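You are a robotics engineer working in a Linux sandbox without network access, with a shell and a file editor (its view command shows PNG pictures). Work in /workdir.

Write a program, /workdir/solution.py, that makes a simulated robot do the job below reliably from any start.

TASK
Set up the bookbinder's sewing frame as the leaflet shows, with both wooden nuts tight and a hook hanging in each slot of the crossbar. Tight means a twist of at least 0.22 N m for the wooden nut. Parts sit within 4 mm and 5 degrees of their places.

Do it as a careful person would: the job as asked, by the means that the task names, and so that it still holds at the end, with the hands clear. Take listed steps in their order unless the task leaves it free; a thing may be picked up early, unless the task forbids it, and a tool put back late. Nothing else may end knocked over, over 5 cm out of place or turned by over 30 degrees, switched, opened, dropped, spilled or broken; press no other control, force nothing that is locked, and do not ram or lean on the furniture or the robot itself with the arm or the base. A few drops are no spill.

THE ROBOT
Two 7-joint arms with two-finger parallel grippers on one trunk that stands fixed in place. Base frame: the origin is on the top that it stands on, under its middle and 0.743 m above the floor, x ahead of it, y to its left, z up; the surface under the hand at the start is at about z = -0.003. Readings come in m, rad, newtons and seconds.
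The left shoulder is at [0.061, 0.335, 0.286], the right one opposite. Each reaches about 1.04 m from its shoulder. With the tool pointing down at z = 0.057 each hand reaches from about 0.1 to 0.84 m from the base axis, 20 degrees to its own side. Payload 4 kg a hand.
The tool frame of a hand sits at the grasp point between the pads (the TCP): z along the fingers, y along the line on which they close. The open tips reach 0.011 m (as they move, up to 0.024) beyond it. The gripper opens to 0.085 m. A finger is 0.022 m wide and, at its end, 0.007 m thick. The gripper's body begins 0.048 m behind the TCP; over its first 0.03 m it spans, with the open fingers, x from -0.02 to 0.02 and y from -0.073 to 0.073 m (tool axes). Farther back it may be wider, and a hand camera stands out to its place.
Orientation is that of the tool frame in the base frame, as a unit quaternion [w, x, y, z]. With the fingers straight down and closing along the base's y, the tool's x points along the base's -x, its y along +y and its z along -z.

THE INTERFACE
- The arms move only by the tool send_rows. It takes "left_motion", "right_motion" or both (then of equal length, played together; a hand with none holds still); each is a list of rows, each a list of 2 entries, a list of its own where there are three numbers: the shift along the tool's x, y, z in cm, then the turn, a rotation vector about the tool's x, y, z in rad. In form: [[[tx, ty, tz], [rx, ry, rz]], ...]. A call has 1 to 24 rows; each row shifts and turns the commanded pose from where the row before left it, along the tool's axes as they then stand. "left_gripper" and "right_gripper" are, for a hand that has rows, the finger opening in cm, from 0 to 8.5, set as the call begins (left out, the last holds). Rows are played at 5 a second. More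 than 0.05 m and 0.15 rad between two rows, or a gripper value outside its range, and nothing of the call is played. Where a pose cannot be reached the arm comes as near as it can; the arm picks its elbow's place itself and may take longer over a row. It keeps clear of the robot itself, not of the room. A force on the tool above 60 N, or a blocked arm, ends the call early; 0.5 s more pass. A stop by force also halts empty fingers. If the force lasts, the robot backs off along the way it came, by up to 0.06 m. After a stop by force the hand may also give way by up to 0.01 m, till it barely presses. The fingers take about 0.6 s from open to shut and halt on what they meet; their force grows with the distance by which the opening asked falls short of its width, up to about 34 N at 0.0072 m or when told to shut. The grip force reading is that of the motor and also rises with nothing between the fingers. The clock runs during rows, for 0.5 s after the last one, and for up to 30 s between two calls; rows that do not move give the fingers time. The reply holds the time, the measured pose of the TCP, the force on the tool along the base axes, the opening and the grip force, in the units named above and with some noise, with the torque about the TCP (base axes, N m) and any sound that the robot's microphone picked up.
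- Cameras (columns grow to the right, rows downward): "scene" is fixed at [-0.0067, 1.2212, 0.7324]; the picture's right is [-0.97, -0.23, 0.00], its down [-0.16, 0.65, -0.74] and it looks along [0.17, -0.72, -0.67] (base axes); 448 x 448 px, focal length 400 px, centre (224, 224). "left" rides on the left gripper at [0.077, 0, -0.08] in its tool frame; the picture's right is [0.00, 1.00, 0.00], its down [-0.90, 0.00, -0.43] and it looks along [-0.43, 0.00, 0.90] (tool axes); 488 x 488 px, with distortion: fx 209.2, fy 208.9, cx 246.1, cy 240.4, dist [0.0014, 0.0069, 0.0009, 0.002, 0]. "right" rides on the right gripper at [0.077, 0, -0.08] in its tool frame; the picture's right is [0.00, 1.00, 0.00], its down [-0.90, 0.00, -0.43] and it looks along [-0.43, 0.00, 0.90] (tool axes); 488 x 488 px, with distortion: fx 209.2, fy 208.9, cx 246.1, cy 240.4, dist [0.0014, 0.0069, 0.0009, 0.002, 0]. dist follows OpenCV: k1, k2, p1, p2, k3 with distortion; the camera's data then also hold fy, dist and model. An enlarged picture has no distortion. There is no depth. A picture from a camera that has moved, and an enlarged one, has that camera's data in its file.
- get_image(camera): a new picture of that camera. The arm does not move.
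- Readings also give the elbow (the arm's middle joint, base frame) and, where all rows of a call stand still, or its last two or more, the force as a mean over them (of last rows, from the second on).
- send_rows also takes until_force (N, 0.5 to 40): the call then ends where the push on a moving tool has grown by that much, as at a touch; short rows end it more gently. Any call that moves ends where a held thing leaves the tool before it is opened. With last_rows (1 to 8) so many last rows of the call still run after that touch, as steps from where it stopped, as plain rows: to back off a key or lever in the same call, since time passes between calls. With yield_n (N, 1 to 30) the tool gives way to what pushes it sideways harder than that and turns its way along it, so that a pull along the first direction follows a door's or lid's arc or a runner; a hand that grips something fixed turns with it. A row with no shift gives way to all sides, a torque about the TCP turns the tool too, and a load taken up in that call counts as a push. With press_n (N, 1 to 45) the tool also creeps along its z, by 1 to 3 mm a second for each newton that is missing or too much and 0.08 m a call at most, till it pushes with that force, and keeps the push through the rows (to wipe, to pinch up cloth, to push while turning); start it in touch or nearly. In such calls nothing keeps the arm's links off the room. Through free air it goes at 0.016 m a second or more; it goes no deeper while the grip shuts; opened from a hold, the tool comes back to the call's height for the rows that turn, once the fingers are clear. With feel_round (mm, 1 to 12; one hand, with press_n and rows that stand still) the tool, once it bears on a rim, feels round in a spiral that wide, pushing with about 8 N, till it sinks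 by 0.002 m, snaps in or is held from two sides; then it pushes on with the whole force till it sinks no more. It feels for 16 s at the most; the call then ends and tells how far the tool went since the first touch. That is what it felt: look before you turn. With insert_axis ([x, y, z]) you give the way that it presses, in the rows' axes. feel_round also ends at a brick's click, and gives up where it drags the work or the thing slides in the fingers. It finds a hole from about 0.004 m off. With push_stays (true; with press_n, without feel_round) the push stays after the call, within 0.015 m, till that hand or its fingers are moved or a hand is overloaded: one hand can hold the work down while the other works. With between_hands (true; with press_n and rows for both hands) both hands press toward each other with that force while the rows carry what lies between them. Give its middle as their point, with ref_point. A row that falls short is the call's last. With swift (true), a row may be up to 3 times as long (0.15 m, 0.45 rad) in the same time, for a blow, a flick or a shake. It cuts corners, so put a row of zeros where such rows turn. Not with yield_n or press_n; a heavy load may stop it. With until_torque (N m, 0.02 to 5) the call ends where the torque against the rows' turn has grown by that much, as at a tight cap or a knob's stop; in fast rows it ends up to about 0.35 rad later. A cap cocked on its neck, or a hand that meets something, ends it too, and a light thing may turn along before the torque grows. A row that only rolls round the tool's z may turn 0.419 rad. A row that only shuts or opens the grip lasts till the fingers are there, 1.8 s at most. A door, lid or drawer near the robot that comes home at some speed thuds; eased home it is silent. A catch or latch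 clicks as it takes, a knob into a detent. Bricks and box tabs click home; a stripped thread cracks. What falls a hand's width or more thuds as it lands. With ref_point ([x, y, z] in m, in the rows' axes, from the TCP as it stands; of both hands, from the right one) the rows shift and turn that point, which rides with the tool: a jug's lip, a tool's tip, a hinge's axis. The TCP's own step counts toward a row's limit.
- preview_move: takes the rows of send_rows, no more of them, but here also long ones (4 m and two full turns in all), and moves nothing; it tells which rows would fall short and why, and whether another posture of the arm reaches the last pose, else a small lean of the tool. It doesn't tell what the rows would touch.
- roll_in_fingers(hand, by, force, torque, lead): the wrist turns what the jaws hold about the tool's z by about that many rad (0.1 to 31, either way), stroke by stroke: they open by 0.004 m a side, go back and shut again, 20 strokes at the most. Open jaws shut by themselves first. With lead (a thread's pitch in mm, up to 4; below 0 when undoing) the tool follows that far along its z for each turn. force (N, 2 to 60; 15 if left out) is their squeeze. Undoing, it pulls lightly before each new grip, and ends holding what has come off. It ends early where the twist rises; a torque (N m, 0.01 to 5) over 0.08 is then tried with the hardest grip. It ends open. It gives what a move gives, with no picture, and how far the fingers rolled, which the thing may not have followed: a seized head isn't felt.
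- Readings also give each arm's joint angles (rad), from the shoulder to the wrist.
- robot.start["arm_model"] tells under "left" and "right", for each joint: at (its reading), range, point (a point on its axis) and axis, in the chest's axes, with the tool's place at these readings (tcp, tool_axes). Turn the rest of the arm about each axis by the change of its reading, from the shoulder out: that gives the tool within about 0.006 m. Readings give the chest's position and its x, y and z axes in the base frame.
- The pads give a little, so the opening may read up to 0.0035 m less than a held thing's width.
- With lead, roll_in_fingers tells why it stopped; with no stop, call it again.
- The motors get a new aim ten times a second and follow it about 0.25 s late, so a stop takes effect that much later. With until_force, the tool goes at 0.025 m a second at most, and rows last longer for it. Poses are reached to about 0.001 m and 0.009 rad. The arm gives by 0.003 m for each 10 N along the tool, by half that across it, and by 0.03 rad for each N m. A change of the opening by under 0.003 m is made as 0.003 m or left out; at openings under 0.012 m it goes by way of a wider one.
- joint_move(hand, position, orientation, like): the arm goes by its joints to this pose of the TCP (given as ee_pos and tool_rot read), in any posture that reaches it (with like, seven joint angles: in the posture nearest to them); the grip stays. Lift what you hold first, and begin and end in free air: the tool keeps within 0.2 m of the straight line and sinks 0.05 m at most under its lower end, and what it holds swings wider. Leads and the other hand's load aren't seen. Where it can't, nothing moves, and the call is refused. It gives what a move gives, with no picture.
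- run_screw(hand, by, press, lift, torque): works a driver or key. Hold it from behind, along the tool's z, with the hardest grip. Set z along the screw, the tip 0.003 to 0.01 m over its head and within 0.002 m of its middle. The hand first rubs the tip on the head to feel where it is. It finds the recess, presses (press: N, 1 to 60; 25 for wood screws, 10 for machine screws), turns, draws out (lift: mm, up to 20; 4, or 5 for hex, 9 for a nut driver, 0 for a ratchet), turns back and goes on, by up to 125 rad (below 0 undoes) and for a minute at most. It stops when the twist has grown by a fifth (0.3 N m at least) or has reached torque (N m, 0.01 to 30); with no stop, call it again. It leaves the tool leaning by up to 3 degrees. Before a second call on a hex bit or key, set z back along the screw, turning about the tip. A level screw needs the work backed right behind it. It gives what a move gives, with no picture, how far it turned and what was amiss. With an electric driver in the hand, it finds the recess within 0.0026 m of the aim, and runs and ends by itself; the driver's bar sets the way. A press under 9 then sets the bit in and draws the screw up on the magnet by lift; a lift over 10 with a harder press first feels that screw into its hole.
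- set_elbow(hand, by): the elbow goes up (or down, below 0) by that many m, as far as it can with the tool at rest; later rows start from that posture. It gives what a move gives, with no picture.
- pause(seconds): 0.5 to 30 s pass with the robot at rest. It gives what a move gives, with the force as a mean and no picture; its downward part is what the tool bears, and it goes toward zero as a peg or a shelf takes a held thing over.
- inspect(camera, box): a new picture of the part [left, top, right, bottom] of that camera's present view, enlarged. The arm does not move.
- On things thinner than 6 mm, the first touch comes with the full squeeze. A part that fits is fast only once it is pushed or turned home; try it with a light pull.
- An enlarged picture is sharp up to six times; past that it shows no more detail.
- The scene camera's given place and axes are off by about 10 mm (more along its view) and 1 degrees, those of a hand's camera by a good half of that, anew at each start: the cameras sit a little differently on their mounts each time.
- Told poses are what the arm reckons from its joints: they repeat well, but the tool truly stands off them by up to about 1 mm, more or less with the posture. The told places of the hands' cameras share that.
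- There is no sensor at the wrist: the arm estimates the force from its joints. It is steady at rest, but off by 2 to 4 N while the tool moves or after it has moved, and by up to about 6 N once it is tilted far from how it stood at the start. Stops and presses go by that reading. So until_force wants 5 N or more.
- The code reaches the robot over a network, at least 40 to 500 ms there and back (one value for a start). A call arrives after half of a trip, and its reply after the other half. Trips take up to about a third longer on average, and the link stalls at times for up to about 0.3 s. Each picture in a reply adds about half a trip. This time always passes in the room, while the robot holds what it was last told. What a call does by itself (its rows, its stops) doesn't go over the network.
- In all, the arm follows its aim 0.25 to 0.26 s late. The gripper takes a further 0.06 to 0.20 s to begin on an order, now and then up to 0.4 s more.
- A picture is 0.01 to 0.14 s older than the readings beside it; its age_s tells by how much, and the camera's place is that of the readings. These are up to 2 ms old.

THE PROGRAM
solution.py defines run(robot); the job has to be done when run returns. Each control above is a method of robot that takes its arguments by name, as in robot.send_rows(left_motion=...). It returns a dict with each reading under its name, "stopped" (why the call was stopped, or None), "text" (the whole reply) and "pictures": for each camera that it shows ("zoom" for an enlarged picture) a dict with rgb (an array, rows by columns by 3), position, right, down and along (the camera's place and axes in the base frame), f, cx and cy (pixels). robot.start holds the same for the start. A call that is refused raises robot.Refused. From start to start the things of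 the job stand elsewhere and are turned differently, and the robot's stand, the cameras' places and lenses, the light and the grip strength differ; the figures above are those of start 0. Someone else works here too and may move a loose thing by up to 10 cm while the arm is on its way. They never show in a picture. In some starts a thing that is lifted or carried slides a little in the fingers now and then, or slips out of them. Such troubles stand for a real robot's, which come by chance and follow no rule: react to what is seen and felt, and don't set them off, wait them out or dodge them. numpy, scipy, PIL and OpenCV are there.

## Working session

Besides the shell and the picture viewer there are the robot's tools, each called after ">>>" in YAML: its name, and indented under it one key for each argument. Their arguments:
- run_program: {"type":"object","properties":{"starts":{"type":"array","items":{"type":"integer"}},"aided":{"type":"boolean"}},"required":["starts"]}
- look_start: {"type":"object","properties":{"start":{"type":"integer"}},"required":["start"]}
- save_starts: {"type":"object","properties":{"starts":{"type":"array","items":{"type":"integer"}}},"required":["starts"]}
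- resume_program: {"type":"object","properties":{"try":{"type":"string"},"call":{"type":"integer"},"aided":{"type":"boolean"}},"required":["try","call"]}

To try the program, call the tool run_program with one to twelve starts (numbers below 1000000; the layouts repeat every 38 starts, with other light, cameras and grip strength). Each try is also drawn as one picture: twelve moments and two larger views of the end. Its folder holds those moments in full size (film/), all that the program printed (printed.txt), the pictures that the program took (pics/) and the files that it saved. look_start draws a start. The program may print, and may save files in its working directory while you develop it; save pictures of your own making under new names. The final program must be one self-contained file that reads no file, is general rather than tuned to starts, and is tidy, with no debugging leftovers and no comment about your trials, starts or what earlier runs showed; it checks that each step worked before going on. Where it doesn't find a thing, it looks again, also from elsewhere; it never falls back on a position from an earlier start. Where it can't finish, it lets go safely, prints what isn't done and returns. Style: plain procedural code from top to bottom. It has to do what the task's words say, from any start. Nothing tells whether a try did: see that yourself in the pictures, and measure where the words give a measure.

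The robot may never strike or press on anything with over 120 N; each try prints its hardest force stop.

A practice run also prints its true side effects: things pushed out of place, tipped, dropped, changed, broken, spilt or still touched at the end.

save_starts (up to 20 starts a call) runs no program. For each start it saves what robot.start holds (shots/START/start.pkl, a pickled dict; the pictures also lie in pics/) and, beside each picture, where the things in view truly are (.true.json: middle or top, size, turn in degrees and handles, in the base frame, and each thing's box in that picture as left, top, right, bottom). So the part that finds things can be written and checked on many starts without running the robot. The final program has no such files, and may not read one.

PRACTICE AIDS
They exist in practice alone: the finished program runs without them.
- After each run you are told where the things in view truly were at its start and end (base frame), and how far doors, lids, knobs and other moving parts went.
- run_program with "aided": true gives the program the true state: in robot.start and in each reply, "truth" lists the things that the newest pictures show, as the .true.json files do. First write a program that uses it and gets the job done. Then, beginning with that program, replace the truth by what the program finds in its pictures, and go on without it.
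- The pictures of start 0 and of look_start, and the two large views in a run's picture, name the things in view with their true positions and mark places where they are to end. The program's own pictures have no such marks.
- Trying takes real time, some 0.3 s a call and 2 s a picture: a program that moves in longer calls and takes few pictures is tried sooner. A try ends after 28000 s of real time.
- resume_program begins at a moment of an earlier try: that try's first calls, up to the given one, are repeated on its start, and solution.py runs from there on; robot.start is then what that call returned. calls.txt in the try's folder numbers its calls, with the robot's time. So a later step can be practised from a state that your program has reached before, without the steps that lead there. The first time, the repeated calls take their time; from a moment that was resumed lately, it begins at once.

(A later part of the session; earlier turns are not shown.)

```bash
cd /workdir; cat src/e_plan.py
```

```text
# ---------------------------------------------------------------- planning a move

WIDTH = {"crossbar": 0.034, "nut": 0.04, "hook": 0.02}
ENTRY = {"upright": TENON, "crossbar": UPRIGHT_HEIGHT - SHOULDER_HEIGHT, "nut": 0.0155, "hook": 0.052}
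PROUD = {"upright": 0.0, "crossbar": 0.0, "nut": 0.0115, "hook": 0.005}  # how far over its seat a part may be let go
SYMMETRY = {"upright": 4, "crossbar": 2, "nut": 32, "hook": 1}
HELD_AT = {"upright": (0.135, 0.1, 0.06), "nut": (0.016,), "hook": (0.012,)}  # where on its axis a lying part is gripped
# The best tilt of the hand at a seat, and the greatest at which its camera sees the part go in.
TILTS = {"upright": (-0.45, -0.1), "crossbar": (0.0, 0.8), "nut": (0.0, 0.93), "hook": (0.0, 0.2)}
KNOB_FLATS = (np.arange(16) + 0.5) * np.pi / 8
TURN_STEP = np.pi / 24
STRADDLE = 0.6  # the opening with which the finger tips ride on a part, as a share of its width


def tilt_of(tools):
    return np.arctan2(tools[..., 2, 0], -tools[..., 2, 2])


def grip_width(kind, pose):
    return job.scale * WIDTH.get(kind, 0.014 if stands(pose) else 0.024)


def tool_over(place, width, yaw, tilt):
    """The tool pose that holds something of this width with the finger tips just clear of the place under it."""
    height = 0.003 + PAD * np.cos(tilt) + 0.011 * np.abs(np.sin(tilt))
    return shift(*place.T) @ shift(z=height) @ downward(yaw, tilt) @ shift(z=PAD - tip_length(width))


def holds_on(kind, pose):
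    """Where a part can be gripped: places on its x and z axes, how far the tips may go below that, and their yaw."""
    if kind == "crossbar":
        return grid([0, -0.03, 0.03, -0.06, 0.06], [0], [0], [0, np.pi])
    if lies(pose):
        by_the_faces = grid([0], [MIDDLE[kind]], [0], [] if kind == "upright" else [-np.pi / 2, np.pi / 2])
        return np.vstack([grid([0], HELD_AT[kind], [RADIUS[kind]], [0, np.pi]), by_the_faces])
    lowest = SHOULDER_HEIGHT if kind == "upright" else 0 if stands(pose) else 2 * MIDDLE[kind]
    return grid([0], [lowest], [0], KNOB_FLATS if kind == "hook" else np.arange(16) * np.pi / 8)


def grasps(kind, pose):
    """Tool poses that take a part as it rests, and a cost for each."""
    x, z, below, yaws, tilts = np.array([[*hold, tilt] for hold in holds_on(kind, pose) for tilt in np.arange(-6, 7) * 0.15]).T
    places = apply(pose, np.c_[x, 0 * x, z] * job.scale) - np.outer(below * job.scale, [0, 0, 1])
    tools = tool_over(places, grip_width(kind, pose), heading(pose[:3, 2 * lies(pose)]) + yaws, tilts)
    costs = 30 * np.hypot(x, z - z[0])
    if lies(pose):
        costs += 2 * np.sin(yaws) ** 2
    elif kind == "hook":  # its bow shows best at an angle
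        costs += 4 * np.cos(yaws) ** 8 + np.sin(yaws) ** 8
    room = cKDTree(apply(pose, BALLS[kind][:, :3] * job.scale)).query(apply(tools, HAND_BALLS[:, :3]))[0] - HAND_BALLS[:, 3]
    return tools, np.where(room.min(1) > 0.015, costs, np.inf)


def drawn_back(tools, kind, pose, by=HOVER):
    """Grasps drawn back from a part: straight up from a standing upright or a hanging hook, else along the fingers."""
    return shift(z=by) @ tools if kind in ("upright", "hook") and stands(pose) else tools @ shift(z=-by)


def reach_cost(hand, hovers, tools, width, part):
    """What it costs to go from hovers to these tool poses with the fingers open."""
    joints = posture(hand, np.stack([hovers, tools]))
    cost = crowding(hand, joints, width + SPARE, 0.04, skip=[part], both_arms=False).sum(0)
    return np.where(np.abs(joints[0] - joints[1]).max(-1) < 1.0, cost, np.inf)


def place_cost(hand, tools, width, part, seat, ease=0.0):
    """What it costs to come down to these tool poses with a part; ease widens the limits that a plan has to keep."""
    cost, tilts = np.full(tools.shape[:-2], np.inf), tilt_of(tools)
    best, most = TILTS[part.kind] if stands(seat.pose) else (0.0, 0.93)
    fair = (tilts > -0.93 - ease) & (tilts < most + ease) & (np.abs(tools[..., 2, 1]) < 0.11 + ease)
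    hovers = shift(z=HOVER + seat.entry - 0.1 * ease) @ tools[fair]
    cost[fair] = reach_cost(hand, hovers, tools[fair], width, part) + 3 * np.abs(tilts[fair] - best)
    return cost


def carrying_costs(part, seat):
    """The cost of taking a held part to each of a seat's goals."""
    return place_cost(hand_with(part), goals_of(seat) @ inv(part.in_hand), part.width, part, seat, ease=0.2)


def plan_move(part, pose, seat):
    """The cheapest way to take a part from pose to a seat: its cost, the hand and the grasp."""
    picks, costs = grasps(part.kind, pose)
    width, options = grip_width(part.kind, pose), []
    for tried in part.tried:
        costs = costs + 2 * np.exp(-norm(picks - tried, axis=(1, 2)) ** 2)
    for hand in SIDE:
        hovers = drawn_back(picks, part.kind, pose)
        effort = 0.1 * np.minimum(norm(posture(hand, hovers) - joints_now(hand), axis=-1), 3)
        total = costs + effort + reach_cost(hand, hovers, picks, width, part)
        fair = np.isfinite(total)
        holds = inv(pose) @ picks[fair]
        total[fair] += place_cost(hand, goals_of(seat)[:, None] @ holds, width, part, seat).min(0)
        if part.kind == "hook" and stands(pose):  # which way its bow opens shows only once it is lifted
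            total[fair] += np.minimum(place_cost(hand, goals_of(seat)[0] @ turn("z", np.pi) @ holds, width, part, seat), 50)
        options.append((total.min(), hand, picks[total.argmin()]))
    return min(options, key=lambda option: option[0])


def goals_of(seat):
    """The poses in which a part fills this seat."""
    return (np.eye(4) if seat.base is None else seat.base.pose) @ seat.pose @ turns(seat.symmetry)


def new_seat(kind, base, pose):
    """A place for a part, relative to the part that it is built on; without one, a spare place on the table."""
    if base is None:
        return SimpleNamespace(kind=kind, base=None, pose=pose, symmetry=32 if lies(pose) else 1, entry=0.01, proud=0.01)
    return SimpleNamespace(kind=kind, base=base, pose=pose, symmetry=SYMMETRY[kind], entry=ENTRY[kind] * job.scale,
                           proud=PROUD[kind] * job.scale)


def seat_for(part, seat):
    """A fallen hook is gripped from the side; it is hung either way round, and turned afterwards."""
    return SimpleNamespace(**{**vars(seat), "symmetry": 2}) if part.kind == "hook" and part.fallen else seat


def plan_for(part, seat):
    """The cost of taking a part to a seat, from where it rests or as it is held."""
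    return carrying_costs(part, seat).min() if hand_with(part) else plan_move(part, part.pose, seat)[0]


def spare_seats(part):
    """Free places on the table where the part can be set down."""
    random, rests = job.random, [shift()] * (part.kind != "hook")
    if part.kind != "crossbar":
        rests.append(sized(shift(-MIDDLE[part.kind], 0, RADIUS[part.kind]) @ LYING @ turn("z", np.pi / 2)))
    spots = shift(*random.choice(job.ground.data, 3000).T, job.table) @ turn("z", random.uniform(0, 2 * np.pi, 3000))
    poses = spots @ random.choice(rests, 3000)
    centres = apply(poses, BALLS[part.kind][:, :3] * job.scale)[..., :2]
    things = np.vstack([TRUNK_BALLS] + [part_balls(other) for other in job.parts if other is not part])
    free = ((cKDTree(np.vstack([things[:, :2], job.obstacles.data[:, :2]])).query(centres)[0].min(1) > 0.06)
            & (job.ground.query(centres[:, :, None] + circle(0.05, 6))[0].max((1, 2)) < 0.015))
    return [new_seat(part.kind, None, pose) for pose in poses[free][:120]]


def spare_seat(part, seat):
    """A place on the table where the part can be set down to be gripped in a way that reaches the seat, if any."""
    spares = spare_seats(part)
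    costs = [plan_for(part, spare) + min(plan_move(part, spare.pose, seat)[0], 100) + 4 * norm((spare.pose - part.pose)[:2, 3])
             for spare in spares]
    return spares[np.argmin(costs)] if np.isfinite(min(costs, default=np.inf)) else None


def plan_drag(part):
    """The cheapest way to drag a part to where it can be gripped: its cost, the hand, its pose on top and the shift."""
    picks, width, balls = grasps(part.kind, part.pose)[0], grip_width(part.kind, part.pose), part_balls(part)
    tools, options = shift(z=0.022) @ picks, []
    for direction in turn("z", heading(part.pose[:3, 2 * lies(part.pose)])) @ turns(16):
        ways = shift(*np.outer(direction[:3, 0], 0.02 * np.arange(10)))
        places = apply(ways, balls[:, :3])
        level = (floor_under(places) == floor_under(places[0])).all(1)
        scraping = np.where(level, 500 * np.maximum(balls[:, 3] - job.obstacles.query(places)[0], 0).max(1), np.inf)
        on_top, beside = ways[:, None] @ tools, ways[:, None] @ picks
        for hand in SIDE:
            dragging = reach_cost(hand, on_top @ shift(z=-HOVER), on_top, STRADDLE * width - SPARE, part)
            gripping = reach_cost(hand, beside @ shift(z=-HOVER), beside, width, part).min(1)
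            costs = (np.maximum.accumulate(dragging + scraping[:, None]) + (gripping + 0.2 * np.arange(10))[:, None])[2:]
            far, k = np.unravel_index(costs.argmin(), costs.shape)
            options.append((costs.min(), hand, tools[k], ways[far + 2]))
    return min(options, key=lambda option: option[0])


def plan_turning(part):
    """The hand and the tool poses, TURN_STEP apart, of a long and free clockwise stroke from flat to flat of a part."""
    width, options = grip_width(part.kind, part.pose), []
    place = np.r_[part.pose[:2, 3], goals_of(part.seat)[0, 2, 3] + 0.3 * MIDDLE[part.kind]]  # the tips sweep over the crossbar
    yaws = heading(part.pose[:3, 0]) + KNOB_FLATS[0] - TURN_STEP * np.arange(92)
    for hand in SIDE:
        for tilt in np.arange(-4, 5) * 0.15:
            tools = tool_over(place, width, yaws, tilt + 0 * yaws)
            jumps = np.abs(np.diff(posture(hand, tools), axis=0)).max(-1) > 0.4
            costs = np.where(jumps, np.inf, reach_cost(hand, shift(z=HOVER) @ tools[:-1], tools[:-1], width, part))
            for count in (40, 31, 25, 16, 7):
                worst = np.lib.stride_tricks.sliding_window_view(costs, count)[::3].max(1)
                options.append((worst.min() + 10 * abs(tilt) + 60 / count, hand, tools[3 * worst.argmin():][:count]))
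    cost, hand, stroke = min(options, key=lambda option: option[0])
    if np.isinf(cost):
        raise Trouble(f"no hand can turn the {part.kind}")
    return hand, stroke
```

```bash
cd /workdir; sed -n 1,290p src/f_do.py
```

```text
# ---------------------------------------------------------------- looking closely

CLOSE_UPS = {"upright": [[0, 0, 0.185, 0.04], [0, 0, 0.02, 0.04]], "crossbar": [[0, 0, 0.02, 0.09]],
             "nut": [[0, 0, 0.012, 0.04]], "hook": [[0, 0, -0.015, 0.05]]}
CLOSE_REACHES = (0.008, 0.006, 0.004, 0.002, 0.001)
LEAST_SUPPORT = {"base": 0.45, "upright": 0.58, "crossbar": 0.52, "nut": 0.47, "hook": 0.59}


def close_ups(part):
    return moved(part.pose, np.array(CLOSE_UPS[part.kind]) * job.scale)


def blindness(tools, balls):
    """How often a part comes between one of these balls and the camera, at each of these tool poses."""
    eyes = (tools @ CAMERA)[:, :3, 3]
    return sum(hides(part.kind, part.pose, ball[:3], eyes, 0.012) for part in job.parts for ball in np.array(balls))


def look_twice(hand, tool, balls):
    """Goes beside a tool pose and then to it; returns pictures of balls and of the held part from both places."""
    part, pictures = job.held[hand], []
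    sides = tool @ shift(y=np.array([-0.07, 0.07]))
    cost = crowding_aloft(hand, posture(hand, sides), 0.06) + blindness(sides, balls)
    cost[np.abs(posture(hand, sides) - posture(hand, tool)).max(1) > 1] = np.inf
    for move, pose in (travel, sides[cost.argmin()] if np.isfinite(cost.min()) else tool), (slide, tool):
        move(hand, pose)
        pictures += look(hand, np.vstack([close_ups(part), balls]) if part else balls)
    return pictures


def look_from(views, costs, balls):
    """Pictures of balls from one of the cheapest of these tool poses, not always the same; none if none is free."""
    costs, options = costs + 3 * blindness(views, balls) + job.random.random(len(views)), []
    for hand in SIDE:
        total = costs + crowding_aloft(hand, posture(hand, views), 0.06, both_arms=False)
        options.append((total.min() + 0.5 * job.parked[hand], hand, views[total.argmin()]))
    cost, hand, view = min(options, key=lambda option: option[0])
    if np.isinf(cost):
        return []
    park(OTHER[hand])
    return look_twice(hand, view, balls)


def look_at(part, balls):
    """Pictures of balls from over a part."""
    tools, costs = grasps(part.kind, part.pose)
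    distances = np.array([[0.09], [0.13], [0.19]])
    views = drawn_back(tools, part.kind, part.pose, distances).reshape(-1, 4, 4)
    return look_from(views, (costs + 2 * np.abs(tilt_of(tools)) + 20 * distances).ravel(), balls)


def look_at_bow(hook):
    """Pictures of a hanging hook from so low that its bow shows under the crossbar."""
    yaws, tilts, distances = grid((np.arange(4) + 0.5) * np.pi / 2, [-0.5, -0.7, -0.9, -1.05], [0.17, 0.2]).T
    eyes = hook.pose @ turn("z", yaws) @ shift(-distances, 0, 0.18 * distances)
    return look_from(eyes @ downward(0, tilts) @ inv(CAMERA), 10 * distances, close_ups(hook))


def measure_spin(part, pictures, name, span):
    """Finds how a round part is turned about its axis, by edges that look alike every span."""
    place, poses = part.pose[:3, 3], part.pose @ turn("z", -span / 2) @ turns(round(span / 0.26), span)
    best_fit(part, poses, pictures, [0.0007, 0.0007, 0, 0, 0, 0, 0.12, 0], (0.003, 0.002, 0.001, 0.0005), [name])
    part.pose[:3, 3] = place


def brassiness(colours, thickness):
    """From -1 to 1, how much each pixel looks like brass wire: yellower than its background, or a small white glint."""
    patch = np.uint8(np.clip(80 * (colours - 2.45), 0, 255))
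    excess = np.float32(patch) - cv2.medianBlur(patch, 5 * thickness + 1)
    spots = cv2.morphologyEx(patch[..., 1], cv2.MORPH_TOPHAT, cv2.getStructuringElement(cv2.MORPH_ELLIPSE, (thickness + 9,) * 2))
    glint = 2 * np.min([excess[..., 1], spots, patch[..., 1] - 228.0], 0)
    return np.clip(np.maximum(excess @ [0.5, 0.5, -1], glint) / 10 - 1, -1, 1)


def measure_bow(part, pictures, size=240, thickness=16, play=10):
    """Finds how a hook is turned about its shank: its wire has to cover what looks like brass."""
    poses, scores, pixel = part.pose @ turns(360), np.zeros(360), WIRE_THICKNESS * job.scale / thickness
    wires = apply(poses, WIRE * job.scale)
    middle, span = wires.mean((0, 1)), (np.arange(size) - size / 2) * pixel
    for picture in [picture for picture in pictures if picture.focal[0] > 1.4 * pictures[0].focal[0]]:
        eye = picture.pose[:3, 3]
        sight = middle - eye
        across = unit(np.cross(part.pose[:3, 2], sight))
        axes = np.stack([across, np.cross(unit(sight), across)])
        pixels = project(picture, middle + span[:, None] * axes[0] + span[:, None, None] * axes[1])
        contrast = np.float32(brassiness(log_colours(picture, pixels), thickness) * sample(picture.past_palm, pixels))
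        outlines = ((wires - eye) @ axes.T) * (sight @ sight) / ((wires - eye) @ sight)[..., None] / pixel + size / 2 - play
        for k, points in enumerate(outlines):
            mask = cv2.polylines(np.zeros((size - 2 * play,) * 2, np.uint8), [np.int32(16 * points)], False, 255, thickness - 1, cv2.LINE_AA, 4)
            scores[k] += cv2.matchTemplate(contrast, np.float32(mask), cv2.TM_CCORR).max()
    part.pose = poses[gaussian_filter1d(scores, 2, mode="wrap").argmax()]


def measure(part, poses, pictures, leeway, axes=None):
    """Fits a part to close pictures, then its finer edges; returns the support."""
    hung = part.kind == "hook" and all(map(stands, poses)) and not hand_with(part)
    names = [part.kind] + ["shank"] * (part.kind == "hook" and not hung)
    support = best_fit(part, poses, pictures, leeway, CLOSE_REACHES, names, axes)
    if part.kind == "hook" and lies(part.pose) and not hand_with(part):  # its bow may have passed for its knob
        swapped = part.pose @ sized(shift(z=-0.037)) @ turn("x", np.pi)
        support = best_fit(part, [part.pose, swapped], pictures, leeway, CLOSE_REACHES, names)
    if part.kind == "crossbar" and len(poses) > 1 and not hand_with(part):  # one slot may have passed for the next
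        support = best_fit(part, part.pose @ sized(shift(SLOT_X)), pictures, leeway, CLOSE_REACHES, names, axes)
    if part.kind == "crossbar":
        fit(part, pictures, np.multiply(leeway, 0.5), (0.002, 0.001), ["crossbar", "chamfers"], axes)
    elif part.kind == "upright" and not part.seat:
        measure_spin(part, pictures, "tenon", np.pi / 2)
    elif hung and not part.seat:
        measure_spin(part, pictures, "rail", np.pi)
    elif part.kind == "hook" and not hung:
        measure_bow(part, pictures)
    return support


def measure_resting(part, pictures, poses=None, rise=0.003):
    """Measures a part that rests on something, starting from each of poses if any; tells whether it is there."""
    before = part.pose
    poses = [before] if poses is None else poses
    lean = 0.12 if len(poses) > 1 else 0.04 * (abs(before[2, 2]) < 0.9999)
    leeway = [0.005, 0.005, rise, lean * (part.kind != "crossbar"), lean, 0.02 if part.seat else 0.1, 0, 0]
    if measure(part, poses, pictures, leeway, shift(*middle_of(part)) @ turn("z", heading(before[:3, 0]))) < LEAST_SUPPORT[part.kind]:
        part.pose = before
        return False
    slant = np.cross(part.pose[:3, 2], [0, 0, np.sign(part.pose[2, 2])])
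    if norm(slant) < (0.03 if part.kind == "crossbar" else 0.12):
        part.pose = motion([*middle_of(part), *slant]) @ shift(*-middle_of(part)) @ part.pose
    return True


def measure_held(hand, pictures):
    """Measures how the part sits in the fingers, where it may have slid and turned; tells whether it was seen."""
    part, tool = job.held[hand], tool_now(hand)
    carried = [SimpleNamespace(**{**vars(p), "pose": tool @ inv(p.tool) @ p.pose, "tool": tool}) for p in pictures]
    pads = tool @ shift(z=tip_length(opening_now(hand)) - PAD) @ turn("y", -tilt_of(tool))
    drops, tilts = grid(np.arange(0, 0.04 if part.kind == "upright" else 0.016, 0.008), [0, -0.08, 0.08, -0.16, 0.16]).T
    poses = shift(z=-drops) @ pads @ turn("y", tilts) @ inv(pads) @ tool @ part.in_hand
    leeway = [0.001 if part.kind == "hook" else 0.003, 0.0005, 0.004, 0.004, 0.03, 0.004, 0, 0]
    seen = measure(part, poses, carried, leeway, pads) >= LEAST_SUPPORT[part.kind]
    if seen:
        part.in_hand = inv(tool) @ part.pose
    part.pose = tool @ part.in_hand
    return seen


def measure_base(base, pictures):
    """Measures the bed or the seated crossbar, whose height follows from the bed's."""
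    before = base.pose
    start = shift(z=(goals_of(base.seat)[0] - before)[2, 3]) @ before if base.seat else before
    support = measure(base, [start], pictures, [0.004, 0.004, 0.0015 if base.seat else 0.002, 0, 0, 0.02, 0, 0])
    after, base.pose = base.pose, before
    if support < LEAST_SUPPORT["base"]:
        job.bed_missed = base is job.bed
        raise Trouble(f"the {base.kind} is not where it was")
    along = (inv(before) @ after)[0, 3]
    if base.kind == "crossbar" and abs(along) < 0.003:  # the ends of its slots are vague, so the looks are averaged
        after = after @ shift(-0.6 * along)
    relocate(base, after)


def lose(part):
    """Forgets a part, so that it is sought anew around where it last was."""
    job.parts = [other for other in job.parts if other is not part]
    job.held = {hand: None if held is part else held for hand, held in job.held.items()}
    job.lost_at, job.in_vain = middle_of(part)[:2], 0


def confirm(part, pictures):
    """Checks that a part is where it was put, if need be from elsewhere."""
    if not (measure_resting(part, pictures) or measure_resting(part, look_at(part, close_ups(part)))):
        lose(part)
        raise Trouble(f"the {part.kind} is not where it was put")


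def check_from(hand, tool, part):
    """Confirms a part from this tool pose; a hook is measured together with its slot."""
    base = part.seat.base if part.seat and part.kind == "hook" else None
    pictures = look_twice(hand, tool, np.vstack([close_ups(each) for each in (part, base) if each]))
    if base:
        measure_base(base, pictures)
    confirm(part, pictures)


def examine(kind):
    """Looks closely at what may be the missing parts of a kind; tells whether none is missing any more."""
    if len(parts_of(kind)) < COUNT[kind]:
        for part, poses in [(part, poses) for part, poses in suspects(kind) if is_wanted(part)][:4]:
            if is_wanted(part):
                job.doubts.append(part.pose[:3, 3])
                pictures = look_at(part, [[*middle_of(part), 0.12 if kind in SPINE else 0.055]])
                if measure_resting(part, pictures, poses, 0.006) and is_wanted(part):
                    add_part(part)
    return len(parts_of(kind)) == COUNT[kind]


def seek(kind):
    """Maps the table anew to find missing parts, first only around where one was lost."""
    if job.lost_at is None or job.in_vain:
        survey()
    else:
        survey(job.lost_at, 0.38)
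    if not examine(kind):
        raise Trouble(f"one {kind} is not to be seen")


# ---------------------------------------------------------------- handling the parts

SEARCH = np.array([[0, 0, 0], [0, 0, 1], [0, 0, -1], [0, 1, 0], [0, -1, 0], [1, 0, 0], [-1, 0, 0]])
YAW_STEP = {"upright": 0.04, "crossbar": 0.012, "nut": 0.0, "hook": 0.12}
TURNING_FREELY, TIGHT, MOST_TWIST = 0.07, 0.25, 0.5  # N m


def squared(kind, in_hand):
    """How a part that is gripped askew lies in the tool frame once the pads have pressed it flat."""
    across, pads = in_hand[1, :3], shift(z=tip_length(0) - PAD)
    flat = unit(across * ([0, 1, 0] if kind == "crossbar" else [0, 0, 1] if abs(across[2]) > 0.7 else [1, 1, 0]))
    return pads @ motion([0, 0, 0, *np.cross(in_hand[:3, :3] @ flat, [0, 1, 0])]) @ inv(pads) @ in_hand


def pick_up(part, seat):
    """Goes over a part, measures it, grips it so that it can reach the seat, and lifts it; returns the hand."""
    measured = False
    for _ in range(4):
        cost, hand, grasp = plan_move(part, part.pose, seat)
        if np.isinf(cost):
            raise Trouble(f"no grasp takes the {part.kind} to its place")
        hover = drawn_back(grasp, part.kind, part.pose)
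        change = inv(job.aim[hand]) @ hover
        if measured and norm(change[:3, 3]) < 0.025 and norm(rotation_vector(change)) < 0.45:
            break
        park(OTHER[hand])
        measured = measure_resting(part, look_twice(hand, hover, close_ups(part)))
        if not measured:
            job.doubts.append(part.pose[:3, 3])
            lose(part)
            raise Trouble(f"the {part.kind} is not where it was")
    else:
        raise Trouble(f"the {part.kind} keeps moving")
    width, in_hand, middle = grip_width(part.kind, part.pose), inv(grasp) @ part.pose, middle_of(part)
    if abs(in_hand[1, 2]) > 0.7:
        width = SOLIDS[part.kind][-1][1] * job.scale
    part.tried.append(grasp)
    slide(hand, hover, **{hand + "_gripper": 100 * (width + SPARE)})
    if slide(hand, grasp, 0.005, until_force=7) and tool_now(hand)[2, 3] > grasp[2, 3] + 0.003:
        raise Trouble(f"the fingers met something on their way to the {part.kind}")
    if not measure_resting(part, look(hand, close_ups(part)), rise=0) or norm(middle_of(part) - middle) > 0.004:
        raise Trouble(f"the {part.kind} is not between the fingers")
    set_grip(hand, 0)
    if not -0.005 < opening_now(hand) - width < 0.002:
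        raise Trouble(f"the fingers missed the {part.kind}")
    job.held[hand], part.in_hand, part.width, part.setbacks = part, squared(part.kind, in_hand), width, 0
    if slide(hand, shift(z=0.02) @ hover, 0.01):
        raise Trouble(f"lifting the {part.kind} was stopped: {job.reading['stopped']}")
    return hand


def line_up(hand, seat, goal):
    """Measures the held part and its seat, from beside goal and from above it; returns the goal as it then is."""
    part = job.held[hand]
    above = shift(z=seat.entry + 0.05) @ goal @ inv(part.in_hand)
    mouth = [*goal[:2, 3], seat.base.pose[2, 3] if seat.base is job.bed else goal[2, 3], 0.2 if part.kind == "crossbar" else 0.05]
    pictures = look_twice(hand, above, [mouth])
    if not measure_held(hand, pictures) and seat.base:
        raise Trouble(f"the {part.kind} is not to be seen in the fingers")
    if seat.base:
        measure_base(seat.base, pictures)
    return goals_of(seat)[nearest(goals_of(seat), part.pose)]


def lower(hand, seat, goal):
    """Lowers the held part toward goal, truing its line on the way; returns how far it stops above goal.

    Where it meets the rim, it is lifted again and tried a little to each side.
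    """
    part, correction = job.held[hand], np.zeros(2)
    tip = np.array([[0, 0, -seat.entry * (part.kind == "hook")]])
    for height in seat.entry + np.array([0.024, 0.016, 0.009, 0.004]):
        slide(hand, shift(*correction, height) @ goal @ inv(part.in_hand), 0.015)
        correction += (apply(goal, tip) - apply(part.pose, tip))[0, :2]
    for x, y, yaw in SEARCH * [0.0015, 0.0015, YAW_STEP[part.kind]]:
        tool = shift(*correction) @ goal @ shift(x, y) @ turn("z", yaw) @ inv(part.in_hand)
        slide(hand, shift(z=height) @ tool, 0.003)
        slide(hand, shift(z=-0.003) @ tool, 0.003, until_force=6.5)
        short = tool_now(hand)[2, 3] - tool[2, 3]
        if short < seat.proud + 0.003:
            slide(hand, shift(z=short + 0.001) @ tool)
            break
        height = min(short, seat.entry) + 0.005
    return short
```

```bash
cd /workdir; sed -n 290,540p src/f_do.py
```

```text
    return short


def let_go(hand, part):
    """Opens the fingers, lifts them off the part and checks where it stays."""
    set_grip(hand, part.width + SPARE)
    slide(hand, shift(z=HOVER + max(part_balls(part)[:, 2].max() - job.aim[hand][2, 3], 0)) @ job.aim[hand], 0.015)
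    set_grip(hand, WIDE_OPEN)
    check_from(hand, job.aim[hand], part)


def put_down(hand, seat):
    """Carries the held part over its seat, measures both, lowers it home and lets go."""
    part = job.held[hand]
    part.setbacks += 1
    for _ in range(4):
        tools = goals_of(seat) @ inv(part.in_hand)
        costs = carrying_costs(part, seat) + 0.3 * norm(rotation_vector(inv(tools) @ job.aim[hand]), axis=1)
        if np.isinf(costs.min()):
            raise Trouble(f"the {part.kind} cannot reach its place as it is held")
        goal = line_up(hand, seat, goals_of(seat)[costs.argmin()])
        if norm(rotation_vector(inv(goal) @ part.pose)) < 0.15:
            short = lower(hand, seat, goal)
            if short < seat.proud + 0.003:
                break
            slide(hand, shift(z=seat.entry + 0.025 - short) @ job.aim[hand], 0.01)
    else:
        raise Trouble(f"the {part.kind} does not go in")
    part.pose = goals_of(seat)[0] if part.kind == "crossbar" else shift(z=short * (part.kind == "nut")) @ goal
    job.held[hand], part.seat, part.setbacks = None, seat if seat.base else None, 0
    part.fallen, part.done = part.fallen or lies(goal), bool(part.seat) and part.kind not in FINISH
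    let_go(hand, part)


def set_aside(hand):
    spares = sorted(spare_seats(job.held[hand]), key=lambda spare: plan_for(job.held[hand], spare))
    if not spares:
        raise Trouble(f"there is no room to set the {job.held[hand].kind} down")
    put_down(hand, spares[0])


def drag_out(part):
    """Sets the finger tips on a part that no grasp reaches, and drags it into the open."""
    confirm(part, look_at(part, close_ups(part)))
    cost, hand, tool, way = plan_drag(part)
    if np.isinf(cost):
        lose(part)
        raise Trouble(f"no hand gets at the {part.kind}")
    park(OTHER[hand])
    set_grip(hand, STRADDLE * grip_width(part.kind, part.pose))
    travel(hand, tool @ shift(z=-HOVER))
    if not any(slide(hand, shift(z=height) @ tool, 0.004, until_force=7) for height in (0.008, -0.02)):
        raise Trouble(f"the fingers missed the {part.kind}")
    start = shift(z=-0.002) @ job.aim[hand]
    slide(hand, start)
    slide(hand, way @ start, 0.005, until_force=20)
    part.pose = shift(*(job.aim[hand] - start)[:2, 3]) @ part.pose
    slide(hand, shift(z=0.01) @ job.aim[hand])
    slide(hand, job.aim[hand] @ shift(z=-HOVER), 0.015)
    set_grip(hand, WIDE_OPEN)
    check_from(hand, job.aim[hand], part)


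def twist_now(hand):
    return job.reading[hand + "_moment"][2]


def let_nut_go(hand):
    """Opens the fingers at rest; returns the twist that they had held, which is free of the reading's drift."""
    play(hand, [STILL, STILL])
    held = twist_now(hand)
    set_grip(hand, WIDTH["nut"] * job.scale + SPARE)
    job.aim[hand] = tool_now(hand)
    return held - twist_now(hand)


def turn_back(hand, stroke):
    follow(hand, stroke[:nearest(stroke, job.aim[hand]) + 1:2][::-1], swift=True)


def greatest_twist(hand, nut, stroke):
    """Grips the nut anew and turns it on in small steps, up to a firm twist; returns the twist that it stood."""
    turn_back(hand, stroke)
    idle, twists = twist_now(hand), []
    set_grip(hand, 0)
    for pose in nut.pose @ turn("z", -0.06 * np.arange(1, 14)) @ inv(nut.pose) @ stroke[0]:
        follow(hand, [pose])
        twists.append(twist_now(hand))
        if twists[-1] - idle > MOST_TWIST:
            break
    let_nut_go(hand)
    return max(twists) - max(idle, twist_now(hand))


def reach_for(part, clockwise=True):
    """Brings open fingers round a seated part; returns the hand and the tool poses of a stroke that turns it."""
    (hand, stroke), before = plan_turning(part), part.pose
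    stroke, part.width = stroke if clockwise else stroke[::-1], grip_width(part.kind, part.pose)
    park(OTHER[hand])
    check_from(hand, shift(z=HOVER) @ stroke[0], part)
    stroke = shift(*(part.pose - before)[:2, 3]) @ stroke
    park(OTHER[hand])
    travel(hand, shift(z=HOVER) @ stroke[0])
    set_grip(hand, part.width + SPARE)
    if slide(hand, stroke[0], 0.005, until_force=7) and tool_now(hand)[2, 3] > stroke[0, 2, 3] + 0.003:
        raise Trouble(f"the fingers met something on their way to the {part.kind}")
    return hand, stroke


def tighten(nut):
    """Turns a nut down stroke by stroke, until it stands a tight twist three times running."""
    hand, stroke = reach_for(nut)
    sinking = shift(z=-np.arange(len(stroke)) * TURN_STEP * PITCH / (2 * np.pi)) @ stroke
    for strokes in range(int(50 / TURN_STEP / (len(stroke) - 1)) + 3):
        set_grip(hand, 0)
        stopped = follow(hand, sinking[1:], until_torque=MOST_TWIST)
        resists = let_nut_go(hand) > TURNING_FREELY or stopped
        tight = resists and all(greatest_twist(hand, nut, stroke) > TIGHT for _ in range(3))
        if tight:
            break
        turn_back(hand, stroke)
    for other in parts_of("nut"):  # running one nut down may work the other loose
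        other.done = other.done and strokes < 3
    nut.pose = goals_of(nut.seat)[0]
    let_go(hand, nut)
    nut.done = tight and nut.pose[2, 3] < goals_of(nut.seat)[0, 2, 3] + 0.004
    if not nut.done:
        raise Trouble("the nut does not come tight")


def set_true(hook):
    """Looks at a hanging hook from the side, then turns and slides it to the middle of its slot unless it is there."""
    pictures, place = look_at_bow(hook), hook.pose[:3, 3]
    if measure_resting(hook, pictures):
        measure_bow(hook, pictures)
        hook.pose[:3, 3] = place
    offset = inv(goals_of(hook.seat)[0]) @ hook.pose
    angle, hook.setbacks = heading(offset[:3, 0]), hook.setbacks + 1
    hook.done = max(abs(offset[0, 3]) / 0.0004, abs(angle) / 0.01) < 3.5 + hook.setbacks
    if hook.done:
        return
    hand, stroke = reach_for(hook, clockwise=angle > 0)
    set_grip(hand, 0)
    angles = np.unique(np.minimum(TURN_STEP * np.arange(len(stroke)), abs(angle))) * -np.sign(angle)
    poses = shift(*(goals_of(hook.seat)[0] - hook.pose)[:2, 3]) @ hook.pose @ turn("z", angles)
    if follow(hand, shift(z=0.002) @ poses @ inv(hook.pose) @ stroke[0], until_force=12):
        raise Trouble("the hook sticks in its slot")
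    slide(hand, shift(z=-0.002) @ job.aim[hand])
    hook.pose = poses[-1]
    let_go(hand, hook)


FINISH = {"nut": tighten, "hook": set_true}


# ---------------------------------------------------------------- the job

def all_in_place():
    """Looks over the finished frame; a hook that has shifted since it was set true is no longer done."""
    pictures = look_at(parts_of("crossbar")[0], [])
    for part in parts_of("nut") + parts_of("hook"):
        place = part.pose[:2, 3]
        confirm(part, pictures)
        part.done = part.kind == "nut" or norm(part.pose[:2, 3] - place) < 0.0025
    return all(part.done for part in job.parts)


def next_step():
    """Does the next thing that the job needs; returns False once all is done and checked."""
    if job.bed is None or job.bed_missed:
        job.bed_missed = False
        survey()
        find_bed()
        take_stock()
        for kind in COUNT:
            examine(kind)
        return True
    for part in job.parts:
        if part.seat and not part.done:
            FINISH[part.kind](part)
            return True
    seats = open_seats()
    if not seats:
        return not all_in_place()
    loose = [part for part in parts_of(seats[0].kind) if not part.seat]
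    held = [part for part in loose if hand_with(part)]
    if held and held[0].setbacks > 2:
        set_aside(hand_with(held[0]))
    elif not held and len(loose) < len(seats):
        seek(seats[0].kind)
    else:
        in_the_way = [part for part in loose if seat_at(part)]
        moves = [(part, seat_for(part, seat)) for part in held or in_the_way or loose for seat in seats]
        cost, part, seat = min(((plan_for(*move), *move) for move in moves), key=lambda option: option[0])
        seat = seat if np.isfinite(cost) else spare_seat(part, seat)
        if seat:
            put_down(hand_with(part) or pick_up(part, seat), seat)
        elif held:
            set_aside(hand_with(part))
        else:
            drag_out(part)
    return True


def back_off():
    """After trouble: takes the hands from the work, upward or along the fingers."""
    for hand in SIDE:
        if job.held[hand] is None and job.reading[hand + "_finger_force"] > 5:
            set_grip(hand, opening_now(hand) + SPARE)
        steps = np.linspace(0, HOVER, 8)
        poses = np.vstack([job.aim[hand] @ shift(z=-steps * (job.held[hand] is None)), shift(z=steps) @ job.aim[hand]])
        cost = crowding(hand, posture(hand, poses), opening_now(hand), 0.04, load_balls(hand), [job.held[hand]])
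        slide(hand, poses[cost.argmin() if np.isfinite(cost.min()) else -1], 0.015)
        if job.held[hand] is None:
            set_grip(hand, WIDE_OPEN)


def clear_hands():
    for hand in SIDE:
        if job.held[hand]:
            set_aside(hand)
        park(hand)


def persist(step, most):
    """Repeats a step until it has nothing left to do, backing off after each trouble."""
    troubled = False
    for _ in range(most):
        try:
            if troubled:
                back_off()
            troubled = False
            if not step():
                return
        except Exception as trouble:  # a refused call or a fit that breaks down is met like any other trouble
            print("Trouble:", trouble)
            troubled = True


def run(robot):
    begin(robot)
    persist(next_step, 50)
    persist(clear_hands, 3)
    for kind, count in COUNT.items():
        done = sum(part.done for part in parts_of(kind))
        if done < count:
            print(f"Not done: {count - done} of {count} {kind}(s) not fitted")
```

```bash
cd /workdir; cat src/d_find.py
```

```text
# ---------------------------------------------------------------- finding a part

def overhead(points):
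    """Log colours relative to the table at a level 2-D array of points, blended from the pictures above them."""
    ground = np.c_[job.ground.data, np.full(job.ground.n, job.table)]
    total, weights = np.zeros(points.shape), 1e-9
    for picture in job.pictures:
        pixels = project(picture, ground[norm(ground[:, :2] - picture.pose[:2, 3], axis=1) < 0.45])
        table = log_colours(picture, pixels)[sample(picture.free, pixels) > 0]
        if len(table):
            pixels = project(picture, points)
            weight = (sample(picture.free, pixels) * unit(picture.pose[:3, 3] - points)[..., 2] ** 12)[..., None]
            total, weights = total + (log_colours(picture, pixels) - np.median(table, 0)) * weight, weights + weight
    return (total / weights).astype(np.float32)


def new_chart(height):
    """The table from above: its colours at this height, how high things rise, and where it is bare."""
    corner = job.ground.mins
    points = plane(*(np.arange(low, high, CELL) for low, high in zip(corner, job.ground.maxes)), job.table + height)
    colours, relief = overhead(points), np.full(points.shape[:2], -1, np.float32)
    cells = np.clip((job.cloud[:, :2] - corner) / CELL, 0, np.array(relief.shape) - 1).astype(int)
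    np.maximum.at(relief, tuple(cells.T), job.cloud[:, 2] - job.table)
    bare = ((job.ground.query(points[..., :2], distance_upper_bound=0.012)[0] < 1)
            & (np.ptp(cv2.blur(colours, (5, 5)), axis=-1) < 0.2) & (np.abs(colours[..., 1]) < 0.5))
    return SimpleNamespace(corner=corner, colours=colours, relief=cv2.dilate(relief, np.ones((13, 13))), bare=np.float32(bare))


def look_up(chart, image, spots, places):
    """What an image of the chart shows at places that are given relative to level poses."""
    points = apply(spots, np.pad(places * job.scale, ((0, 0), (0, 1))))[..., :2]
    return sample(image, np.float32((points - chart.corner) / CELL)[..., ::-1])


def circle(radius, count):
    return radius * turn("z", np.arange(count) * 2 * np.pi / count)[:, :2, 0]


# Weights of red, green and blue; places seen from above that are dark in that mix; places that are light.
MARKS = {
    "bed": ([0.4, 0.4, 0.2], grid([-0.135, -0.085, -0.04, 0, 0.04, 0.085, 0.135], [0]),
            np.vstack([grid([-0.135, -0.08, 0, 0.08, 0.135], [-0.02, 0.02]), grid([-0.156, -0.115, 0.115, 0.156], [0])])),
    "crossbar": ([0.4, 0.4, 0.2], grid(POST_X + SLOT_X, [0]),
                 np.vstack([grid(SLOT_X, [-0.01, 0.01]), grid([-0.1, -0.032, 0.032, 0.1], [0])])),
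    "nut": ([-0.6, 1.4, 0], np.vstack([[0, 0], circle(0.013, 8)]), circle(0.031, 16)),
    "hook": ([-0.5, -0.5, 1], np.vstack([[0, 0], circle(0.005, 4)]), circle(0.018, 10)),
}
BESIDE = grid([-0.035, 0, 0.035], [-0.035, 0.035])


def marked_spots(chart, kind):
    """Level poses on the table, scored by how well the part's dark and light marks show there."""
    mix, dark, light = MARKS[kind]
    image = chart.colours @ np.float32(mix)
    smooth = cv2.GaussianBlur(image, (0, 0), 5 if kind == "nut" else 2.5)
    pits = np.argwhere((smooth == cv2.erode(smooth, np.ones((5, 5)))) & (smooth < cv2.blur(image, (31, 31)) - 0.06))
    seeds = shift(*(chart.corner + CELL * (pits[:, None] + grid([-1, 0, 1], [-1, 0, 1])).reshape(-1, 2)).T, job.table)
    variants = turns(1 if kind in ("nut", "hook") else 520) @ shift(-dark[0, 0] * job.scale)
    scores = [np.sort(look_up(chart, image, seeds @ variant, light), 1)[:, 1:len(light) // 2].mean(1)
              - look_up(chart, image, seeds @ variant, dark).max(1) for variant in variants]
    return seeds @ variants[np.argmax(scores, 0)], np.max(scores, 0)


def places_as_high(chart, low, high):
    cells = 2 * np.argwhere((chart.relief[::2, ::2] > low) & (chart.relief[::2, ::2] < high))
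    return shift(*(chart.corner + CELL * cells).T, job.table)


def standing_spots(chart, kind):
    """Level poses on the table, scored for a standing upright: clear edges on both flanks of a plain body."""
    spots = places_as_high(chart, 0.03, 0.4)
    edges = np.array([[0, 0, z, 0, 0, 1, 0] for z in np.linspace(0.05, 0.155, 6)])
    total, count = np.zeros(len(spots)), np.zeros(len(spots))
    for picture in job.pictures:
        seen = (sample(picture.free, project(picture, apply(spots, edges[[0, -1], :3]))) > 0).all(1)
        centres, _, across, pixel = outline(picture, spots[seen], edges)
        offsets = 0.012 * job.scale * np.array([-1, -1, -0.3, 0.3, 1, 1]) + pixel * [-1.3, 1.3, 0, 0, -1.3, 1.3]
        colours = log_colours(picture, project(picture, centres[:, :, None] + across[:, :, None] * offsets[..., None]))
        left, right = (np.sort(norm(colours[:, :, k] - colours[:, :, k + 1], axis=-1), 1)[:, 1:4].mean(1) for k in (0, 4))
        mottle = norm(np.diff(colours[:, :, 2:4].mean(2), 2, axis=1), axis=-1).mean(1)
        total[seen] += np.sqrt(np.minimum(left, 0.3) * np.minimum(right, 0.3)) - 0.5 * mottle
        count += seen
    return spots, 3 * total / (count + 2)


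def lying_spots(chart, kind):
    """Level poses on the table, scored for a lying upright: one hue along its body, and others all round it."""
    spots, variants, scores = places_as_high(chart, 0.018, 0.075), turns(72), []
    hues = cv2.GaussianBlur(chart.colours - 0.85 * chart.colours.mean(-1, keepdims=True), (0, 0), 1)
    body = grid([-0.055, -0.03, 0, 0.03, 0.055, 0.092], [0])
    around = np.vstack([grid([-0.045, 0, 0.045], [-0.019, 0.019]), grid([0.1], [-0.014, 0.014]), grid([-0.115, 0.128], [0])])
    for variant in variants:
        own, others = (look_up(chart, hues, spots @ variant, places) for places in (body, around))
        hue = own.mean(1, keepdims=True)
        scores.append(np.sort(norm(others - hue, axis=-1), 1)[:, :3].mean(1) - 1.5 * norm(own - hue, axis=-1).mean(1))
    return spots @ variants[np.argmax(scores, 0)], 3 * np.max(scores, 0)


def turns(count, span=2 * np.pi):
    return turn("z", np.arange(count) * span / count)


def new_rest(search, pose, top, tries=turns(1), edges=()):
    """A way to rest: how to search, the pose over a spot, the height, what the spot leaves open, more edges."""
    return SimpleNamespace(search=search, pose=pose, top=top, tries=tries, edges=edges)


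LYING = turn("y", np.pi / 2)
RESTS = {
    "bed": [new_rest(marked_spots, shift(z=BED_HEIGHT), BED_HEIGHT, turns(2))],
    "crossbar": [new_rest(marked_spots, shift(), BAR_HEIGHT)],
    "upright": [new_rest(standing_spots, shift(), UPRIGHT_HEIGHT),
                new_rest(lying_spots, shift(-0.1, 0, RADIUS["upright"]) @ LYING, 0.02,
                         np.vstack([turns(2) @ shift(x) for x in (-0.016, -0.004, 0.008)]))],
    "nut": [new_rest(marked_spots, shift(), 0.022)],
    "hook": [new_rest(marked_spots, shift(z=STAND_HEIGHT), STAND_HEIGHT + 0.013, turns(8, np.pi), ["rail"]),
             new_rest(marked_spots, shift(-MIDDLE["hook"], 0, RADIUS["hook"]) @ LYING, 0.012, turns(16), ["shank"])],
}
COUNT = {"crossbar": 1, "upright": 2, "nut": 2, "hook": 3}
SPINE = {"crossbar": grid(np.linspace(-0.145, 0.145, 15), [0], [0]), "upright": grid([0], [0], np.linspace(-0.09, 0.094, 10))}


def peaks(poses, scores, count):
    chosen = []
    while len(chosen) < count and scores.max(initial=0) > 0:
        chosen.append((poses[scores.argmax()], scores.max()))
        scores = np.where(norm(poses[:, :2, 3] - chosen[-1][0][:2, 3], axis=1) < 0.025, 0, scores)
    return chosen


def best_fit(part, poses, *how):
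    """Fits a part from each of these poses, keeps the best fit and returns its support."""
    results = []
    for part.pose in poses:
        results.append((fit(part, *how), part.pose))
    support, part.pose = max(results, key=lambda result: result[0])
    return support


def views_of(pose):
    """The map's nearest pictures that show this place."""
    pictures = [p for p in job.pictures if sample(p.free, project(p, pose[None, :3, 3]))[0]]
    return sorted(pictures, key=lambda picture: norm(picture.pose[:2, 3] - pose[:2, 3]))[:8]


def candidates(kind, count, rests):
    """What may be parts of this kind in the map's pictures, with a merit for each; best first."""
    found = []
    for rest in rests:
        chart = new_chart(rest.top * job.scale if rest.top < 0.1 else 0)
        spots, scores = rest.search(chart, kind)
        rise = look_up(chart, chart.relief, spots, np.zeros((1, 2)))[:, 0]
        likely = 1 + (np.abs(rise - rest.top * job.scale) < 0.025 + 0.12 * rest.top)
        if job.bed:
            likely = likely * np.interp(norm((spots - job.bed.pose)[:, :2, 3], axis=1), [0.7, 1.1], [1, 0.2])
        if kind in ("nut", "upright"):
            likely = likely * (0.25 + 0.75 * look_up(chart, chart.bare, spots, BESIDE).mean(1))
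        for spot, score in peaks(spots, scores * likely / 2, count):
            part = new_part(kind, spot @ sized(rest.pose))
            support = best_fit(part, spot @ sized(rest.tries @ rest.pose), views_of(part.pose),
                               [0.005, 0.005, 0.002, 0, 0, 0.1, 0, 0], (0.01, 0.006, 0.003), (kind, *rest.edges))
            found.append((support + min(score, 0.4), part))
    return sorted(found, key=lambda entry: -entry[0])


def apart_from(balls, others):
    return balls[cKDTree(others).query(balls)[0] > 0.006]


def change_in(picture, old):
    """How much each pixel differs from an old picture taken at the same place, from 0 to 1.

    Where known parts have gone from, or have come to, doesn't count.
    """
    known = np.vstack([TRUNK_BALLS, *map(part_balls, job.parts)])
    bare = np.float32(np.dstack([clear_of(old, apart_from(job.first_places, known), 0.012)] * 3))
    around = cv2.GaussianBlur(log_colours(old) * bare, (0, 0), 8) / (cv2.GaussianBlur(bare, (0, 0), 8) + 1e-9)
    background = np.where(bare, log_colours(old), around)
    points = apply(picture.pose, 0.5 * sight_lines(picture))
    pixels = np.float32(np.indices(picture.free.shape).T) + project(old, points) - project(picture, points)
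    difference = cv2.GaussianBlur(log_colours(picture) - sample(background, pixels), (0, 0), 1)
    change = norm(difference - 0.7 * difference.mean(-1, keepdims=True) - 0.3 * np.median(difference), axis=-1)
    counts = picture.free * sample(old.free, pixels) * clear_of(picture, apart_from(known, job.first_places), 0.008)
    return (0.6 + 0.4 * bare[..., 0]) * counts * change / (change + 0.3)


def floor_under(points):
    """The height of the bed or else the table under each point."""
    on_bed = np.abs(apply(inv(job.bed.pose), points)[..., :2] / job.scale + [0, 0.049]) < [0.17, 0.095]
    return np.where(on_bed.all(-1), job.bed.pose[2, 3], job.table)


def changed_places(kind, count):
    """The poses of a part that best account for what has changed since the first map, each with a score."""
    centres, radius = SPINE.get(kind, np.zeros((1, 3))) * job.scale, BALLS[kind][0, 3] * job.scale
    random, changes = np.random.default_rng(0), []
    for picture in job.pictures:
        for old in job.first_pictures:
            if old is not picture and norm(old.pose - picture.pose) < 0.04:
                near, far = (cv2.GaussianBlur(change_in(picture, old), (0, 0), gain * radius) for gain in (200, 600))
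                changes.append((picture, np.sqrt(np.maximum(near - 0.7 * far, 0)) * picture.free))

    def change_at(points):
        pixels = [project(picture, points) for picture, _ in changes]
        return (sum(sample(change, at) for (_, change), at in zip(changes, pixels))
                / sum((sample(picture.free, at) for (picture, _), at in zip(changes, pixels)), 1.0))

    def poses_at(states):
        x, y, z, yaw, tilt = states.T
        poses = shift(x, y) @ turn("z", yaw) @ turn("y", tilt * (kind in SPINE))
        places = apply(poses, centres)
        return shift(z=(floor_under(places) - places[..., 2]).max(1) + 0.8 * radius + np.abs(z)) @ poses

    if len(changes) < 2:
        return []
    seeds = grid(*(np.arange(low, high, 0.008) for low, high in zip(job.ground.mins, job.ground.maxes)), [0, 0.03, 0.06])
    scores = change_at(seeds + np.outer(floor_under(seeds) + 0.01, [0, 0, 1]))
    states = np.c_[seeds[np.argsort(-scores)[:2000]], random.uniform(0, 2 * np.pi, 2000), random.choice([0, np.pi / 2], 2000)]
    scores = np.full(len(states), -1.0)
    for spread in np.geomspace(1, 0.1, 60):
        trials = states + spread * random.normal(size=states.shape) * (random.random(states.shape) < 0.4) * [0.02, 0.02, 0.02, 0.5, 0.2]
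        tried = change_at(apply(poses_at(trials), centres)).mean(1) - np.abs(trials[:, 2])
        states, scores = np.where((tried > scores)[:, None], trials, states), np.maximum(tried, scores)
    return [(pose @ shift(z=-MIDDLE[kind] * job.scale), score) for pose, score in peaks(poses_at(states), scores, count)]


def relocate(base, pose):
    """Gives a part a new pose; what is built on it goes along."""
    for part in job.parts:
        if part.seat and part.seat.base is base:
            relocate(part, pose @ inv(base.pose) @ part.pose)
    base.pose = pose


def find_bed():
    """Finds the bed, and with it the size of the kit and the height of the table."""
    found = []
    for size in (0.93, 0.975, 1.025, 1.07):
        job.scale = size
        for _, bed in candidates("bed", 2, RESTS["bed"]):
            job.scale = size
            support = fit(bed, views_of(bed.pose), [0.005, 0.005, 0.005, 0, 0, 0.03, 0, 0.03], (0.008, 0.004, 0.003), ["bed"])
            found.append((support, job.scale, bed))
    support, job.scale, bed = max(found, key=lambda entry: entry[0], default=(0, 1.0, None))
    if support < 0.8:
        raise Trouble("the bed is not to be seen")
    job.bed, job.table = job.bed or bed, bed.pose[2, 3] - BED_HEIGHT * job.scale
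    relocate(job.bed, bed.pose)
    rebuild_map()


def parts_of(kind):
    return [part for part in job.parts if part.kind == kind]


def open_seats():
    """The empty seats of the leaflet's next step."""
    bar = next(iter(parts_of("crossbar")), None)
    steps = [("upright", job.bed, shift(POST_X, 0, -TENON)), ("crossbar", job.bed, shift([0], 0, SHOULDER_HEIGHT - TENON)),
             ("nut", bar, shift(POST_X, 0, BAR_HEIGHT)), ("hook", bar, shift(SLOT_X, 0, BAR_HEIGHT))]
    for kind, base, poses in steps:
        taken = [part.seat.pose for part in parts_of(kind) if part.seat]
        seats = [new_seat(kind, base, pose) for pose in sized(poses) if all(norm(pose - other) > 0.02 for other in taken)]
        if seats:
            return seats
    return []


def seat_at(part):
    """The open seat that a loose part lies in or on, if any."""
    return next((seat for seat in open_seats()
                 if seat.kind == part.kind and norm((goals_of(seat)[0] - part.pose)[:3, 3]) < 0.04), None)


def fills(part, seat):
    offset = inv(goals_of(seat)[0]) @ part.pose
    play = [0.014 if part.kind == "hook" else 0.004, 0.004, seat.proud + 0.003]
    return offset[2, 2] > 0.999 and (np.abs(offset[:3, 3]) < play).all()


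def is_wanted(part):
    """Tells whether a part of this kind is missing, and this one is at an open seat or clear of all that is known."""
    known = cKDTree(np.vstack([TRUNK_BALLS, *map(part_balls, job.parts)])[:, :3])
    clear = np.quantile(known.query(part_balls(part)[:, :3])[0], 0.15) > 0.018
    return len(parts_of(part.kind)) < COUNT[part.kind] and bool(clear or seat_at(part))


def add_part(part):
    """From now on the part is an obstacle by its own shape, no longer by the map. It may have fallen into its seat."""
    part.fallen, seat = not stands(part.pose), seat_at(part)
    if seat and fills(part, seat):
        part.seat, part.done = seat, part.kind not in FINISH
    job.parts.append(part)
    job.erased.append(part_balls(part)[:, :3])
    if job.pictures is job.first_pictures:
        job.first_places = np.vstack([job.first_places, part_balls(part)])
    rebuild_map()


def take_stock():
    """Notes the parts that plainly show in the first map."""
    for kind, count in COUNT.items():
        for merit, part in candidates(kind, count + 5, RESTS[kind][:1]):
            if merit > 0.75 and is_wanted(part):
                add_part(part)


def tumbles(kind, pose):
    """The poses in which a part may have come to rest about here."""
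    middle = shift(z=MIDDLE[kind] * job.scale)
    if kind == "crossbar":
        x, y, yaw = grid(np.linspace(-0.03, 0.03, 5), [-0.012, 0, 0.012], [-0.06, 0.06]).T
        return pose @ shift(x, y) @ turn("z", yaw)
    if kind == "upright":
        ends, slides = grid([0] if stands(pose) else [0, np.pi], np.linspace(-0.024, 0.024, 5)).T
        return pose @ middle @ turn("y", ends) @ shift(z=slides) @ inv(middle)
    attitudes = [turns(count) @ turn("y", tilt) for tilt, count in ((0, 1), (0.8, 12), (1.5, 20), (2.3, 8), (np.pi, 1))]
    return shift(*(pose @ middle)[:3, 3]) @ np.vstack(attitudes) @ inv(middle)


def landings(seat):
    """The poses in which a part may have come to rest in a seat, on it or on the crossbar beside it."""
    goal = goals_of(seat)[0]
    if seat.kind in SPINE:
        heights, tilts = grid(np.linspace(0, seat.entry, 5), np.linspace(-0.12, 0.12, 5)).T
        return goal @ shift(z=heights) @ turn("y", tilts)
    return np.vstack([tumbles(seat.kind, goal @ shift(0.015 * k, 0, seat.proud * (k == 0))) for k in range(-2, 3)])


def unlikeliness(part):
    """Counts against a suspect that its place was looked at before, or is far from where a part was lost."""
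    away = 0 if job.lost_at is None else max(norm(middle_of(part)[:2] - job.lost_at) - 0.2, 0)
    return 0.5 * away + 0.3 * sum(norm(part.pose[:3, 3] - spot) < 0.02 for spot in job.doubts)


def suspects(kind):
    """What may be a missing part, each with the poses that it may have; likeliest first."""
    changes = changed_places(kind, 4)
    found = [(0.4 + 2 * score, new_part(kind, pose), tumbles(kind, pose)) for pose, score in changes]
    found += [(1.3, new_part(kind, goals_of(seat)[0]), landings(seat)) for seat in open_seats()
              if seat.kind == kind and job.lost_at is not None and norm(goals_of(seat)[0, :2, 3] - job.lost_at) < 0.1]
    for merit, part in candidates(kind, 12, RESTS[kind]):
        merit += max([score for pose, score in changes if norm((pose - part.pose)[:3, 3]) < 0.03], default=0)
        found.append((merit, part, part.pose[None] if stands(part.pose) and kind != "nut" else tumbles(kind, part.pose)))
    return [entry[1:] for entry in sorted(found, key=lambda entry: unlikeliness(entry[1]) - entry[0])]
```

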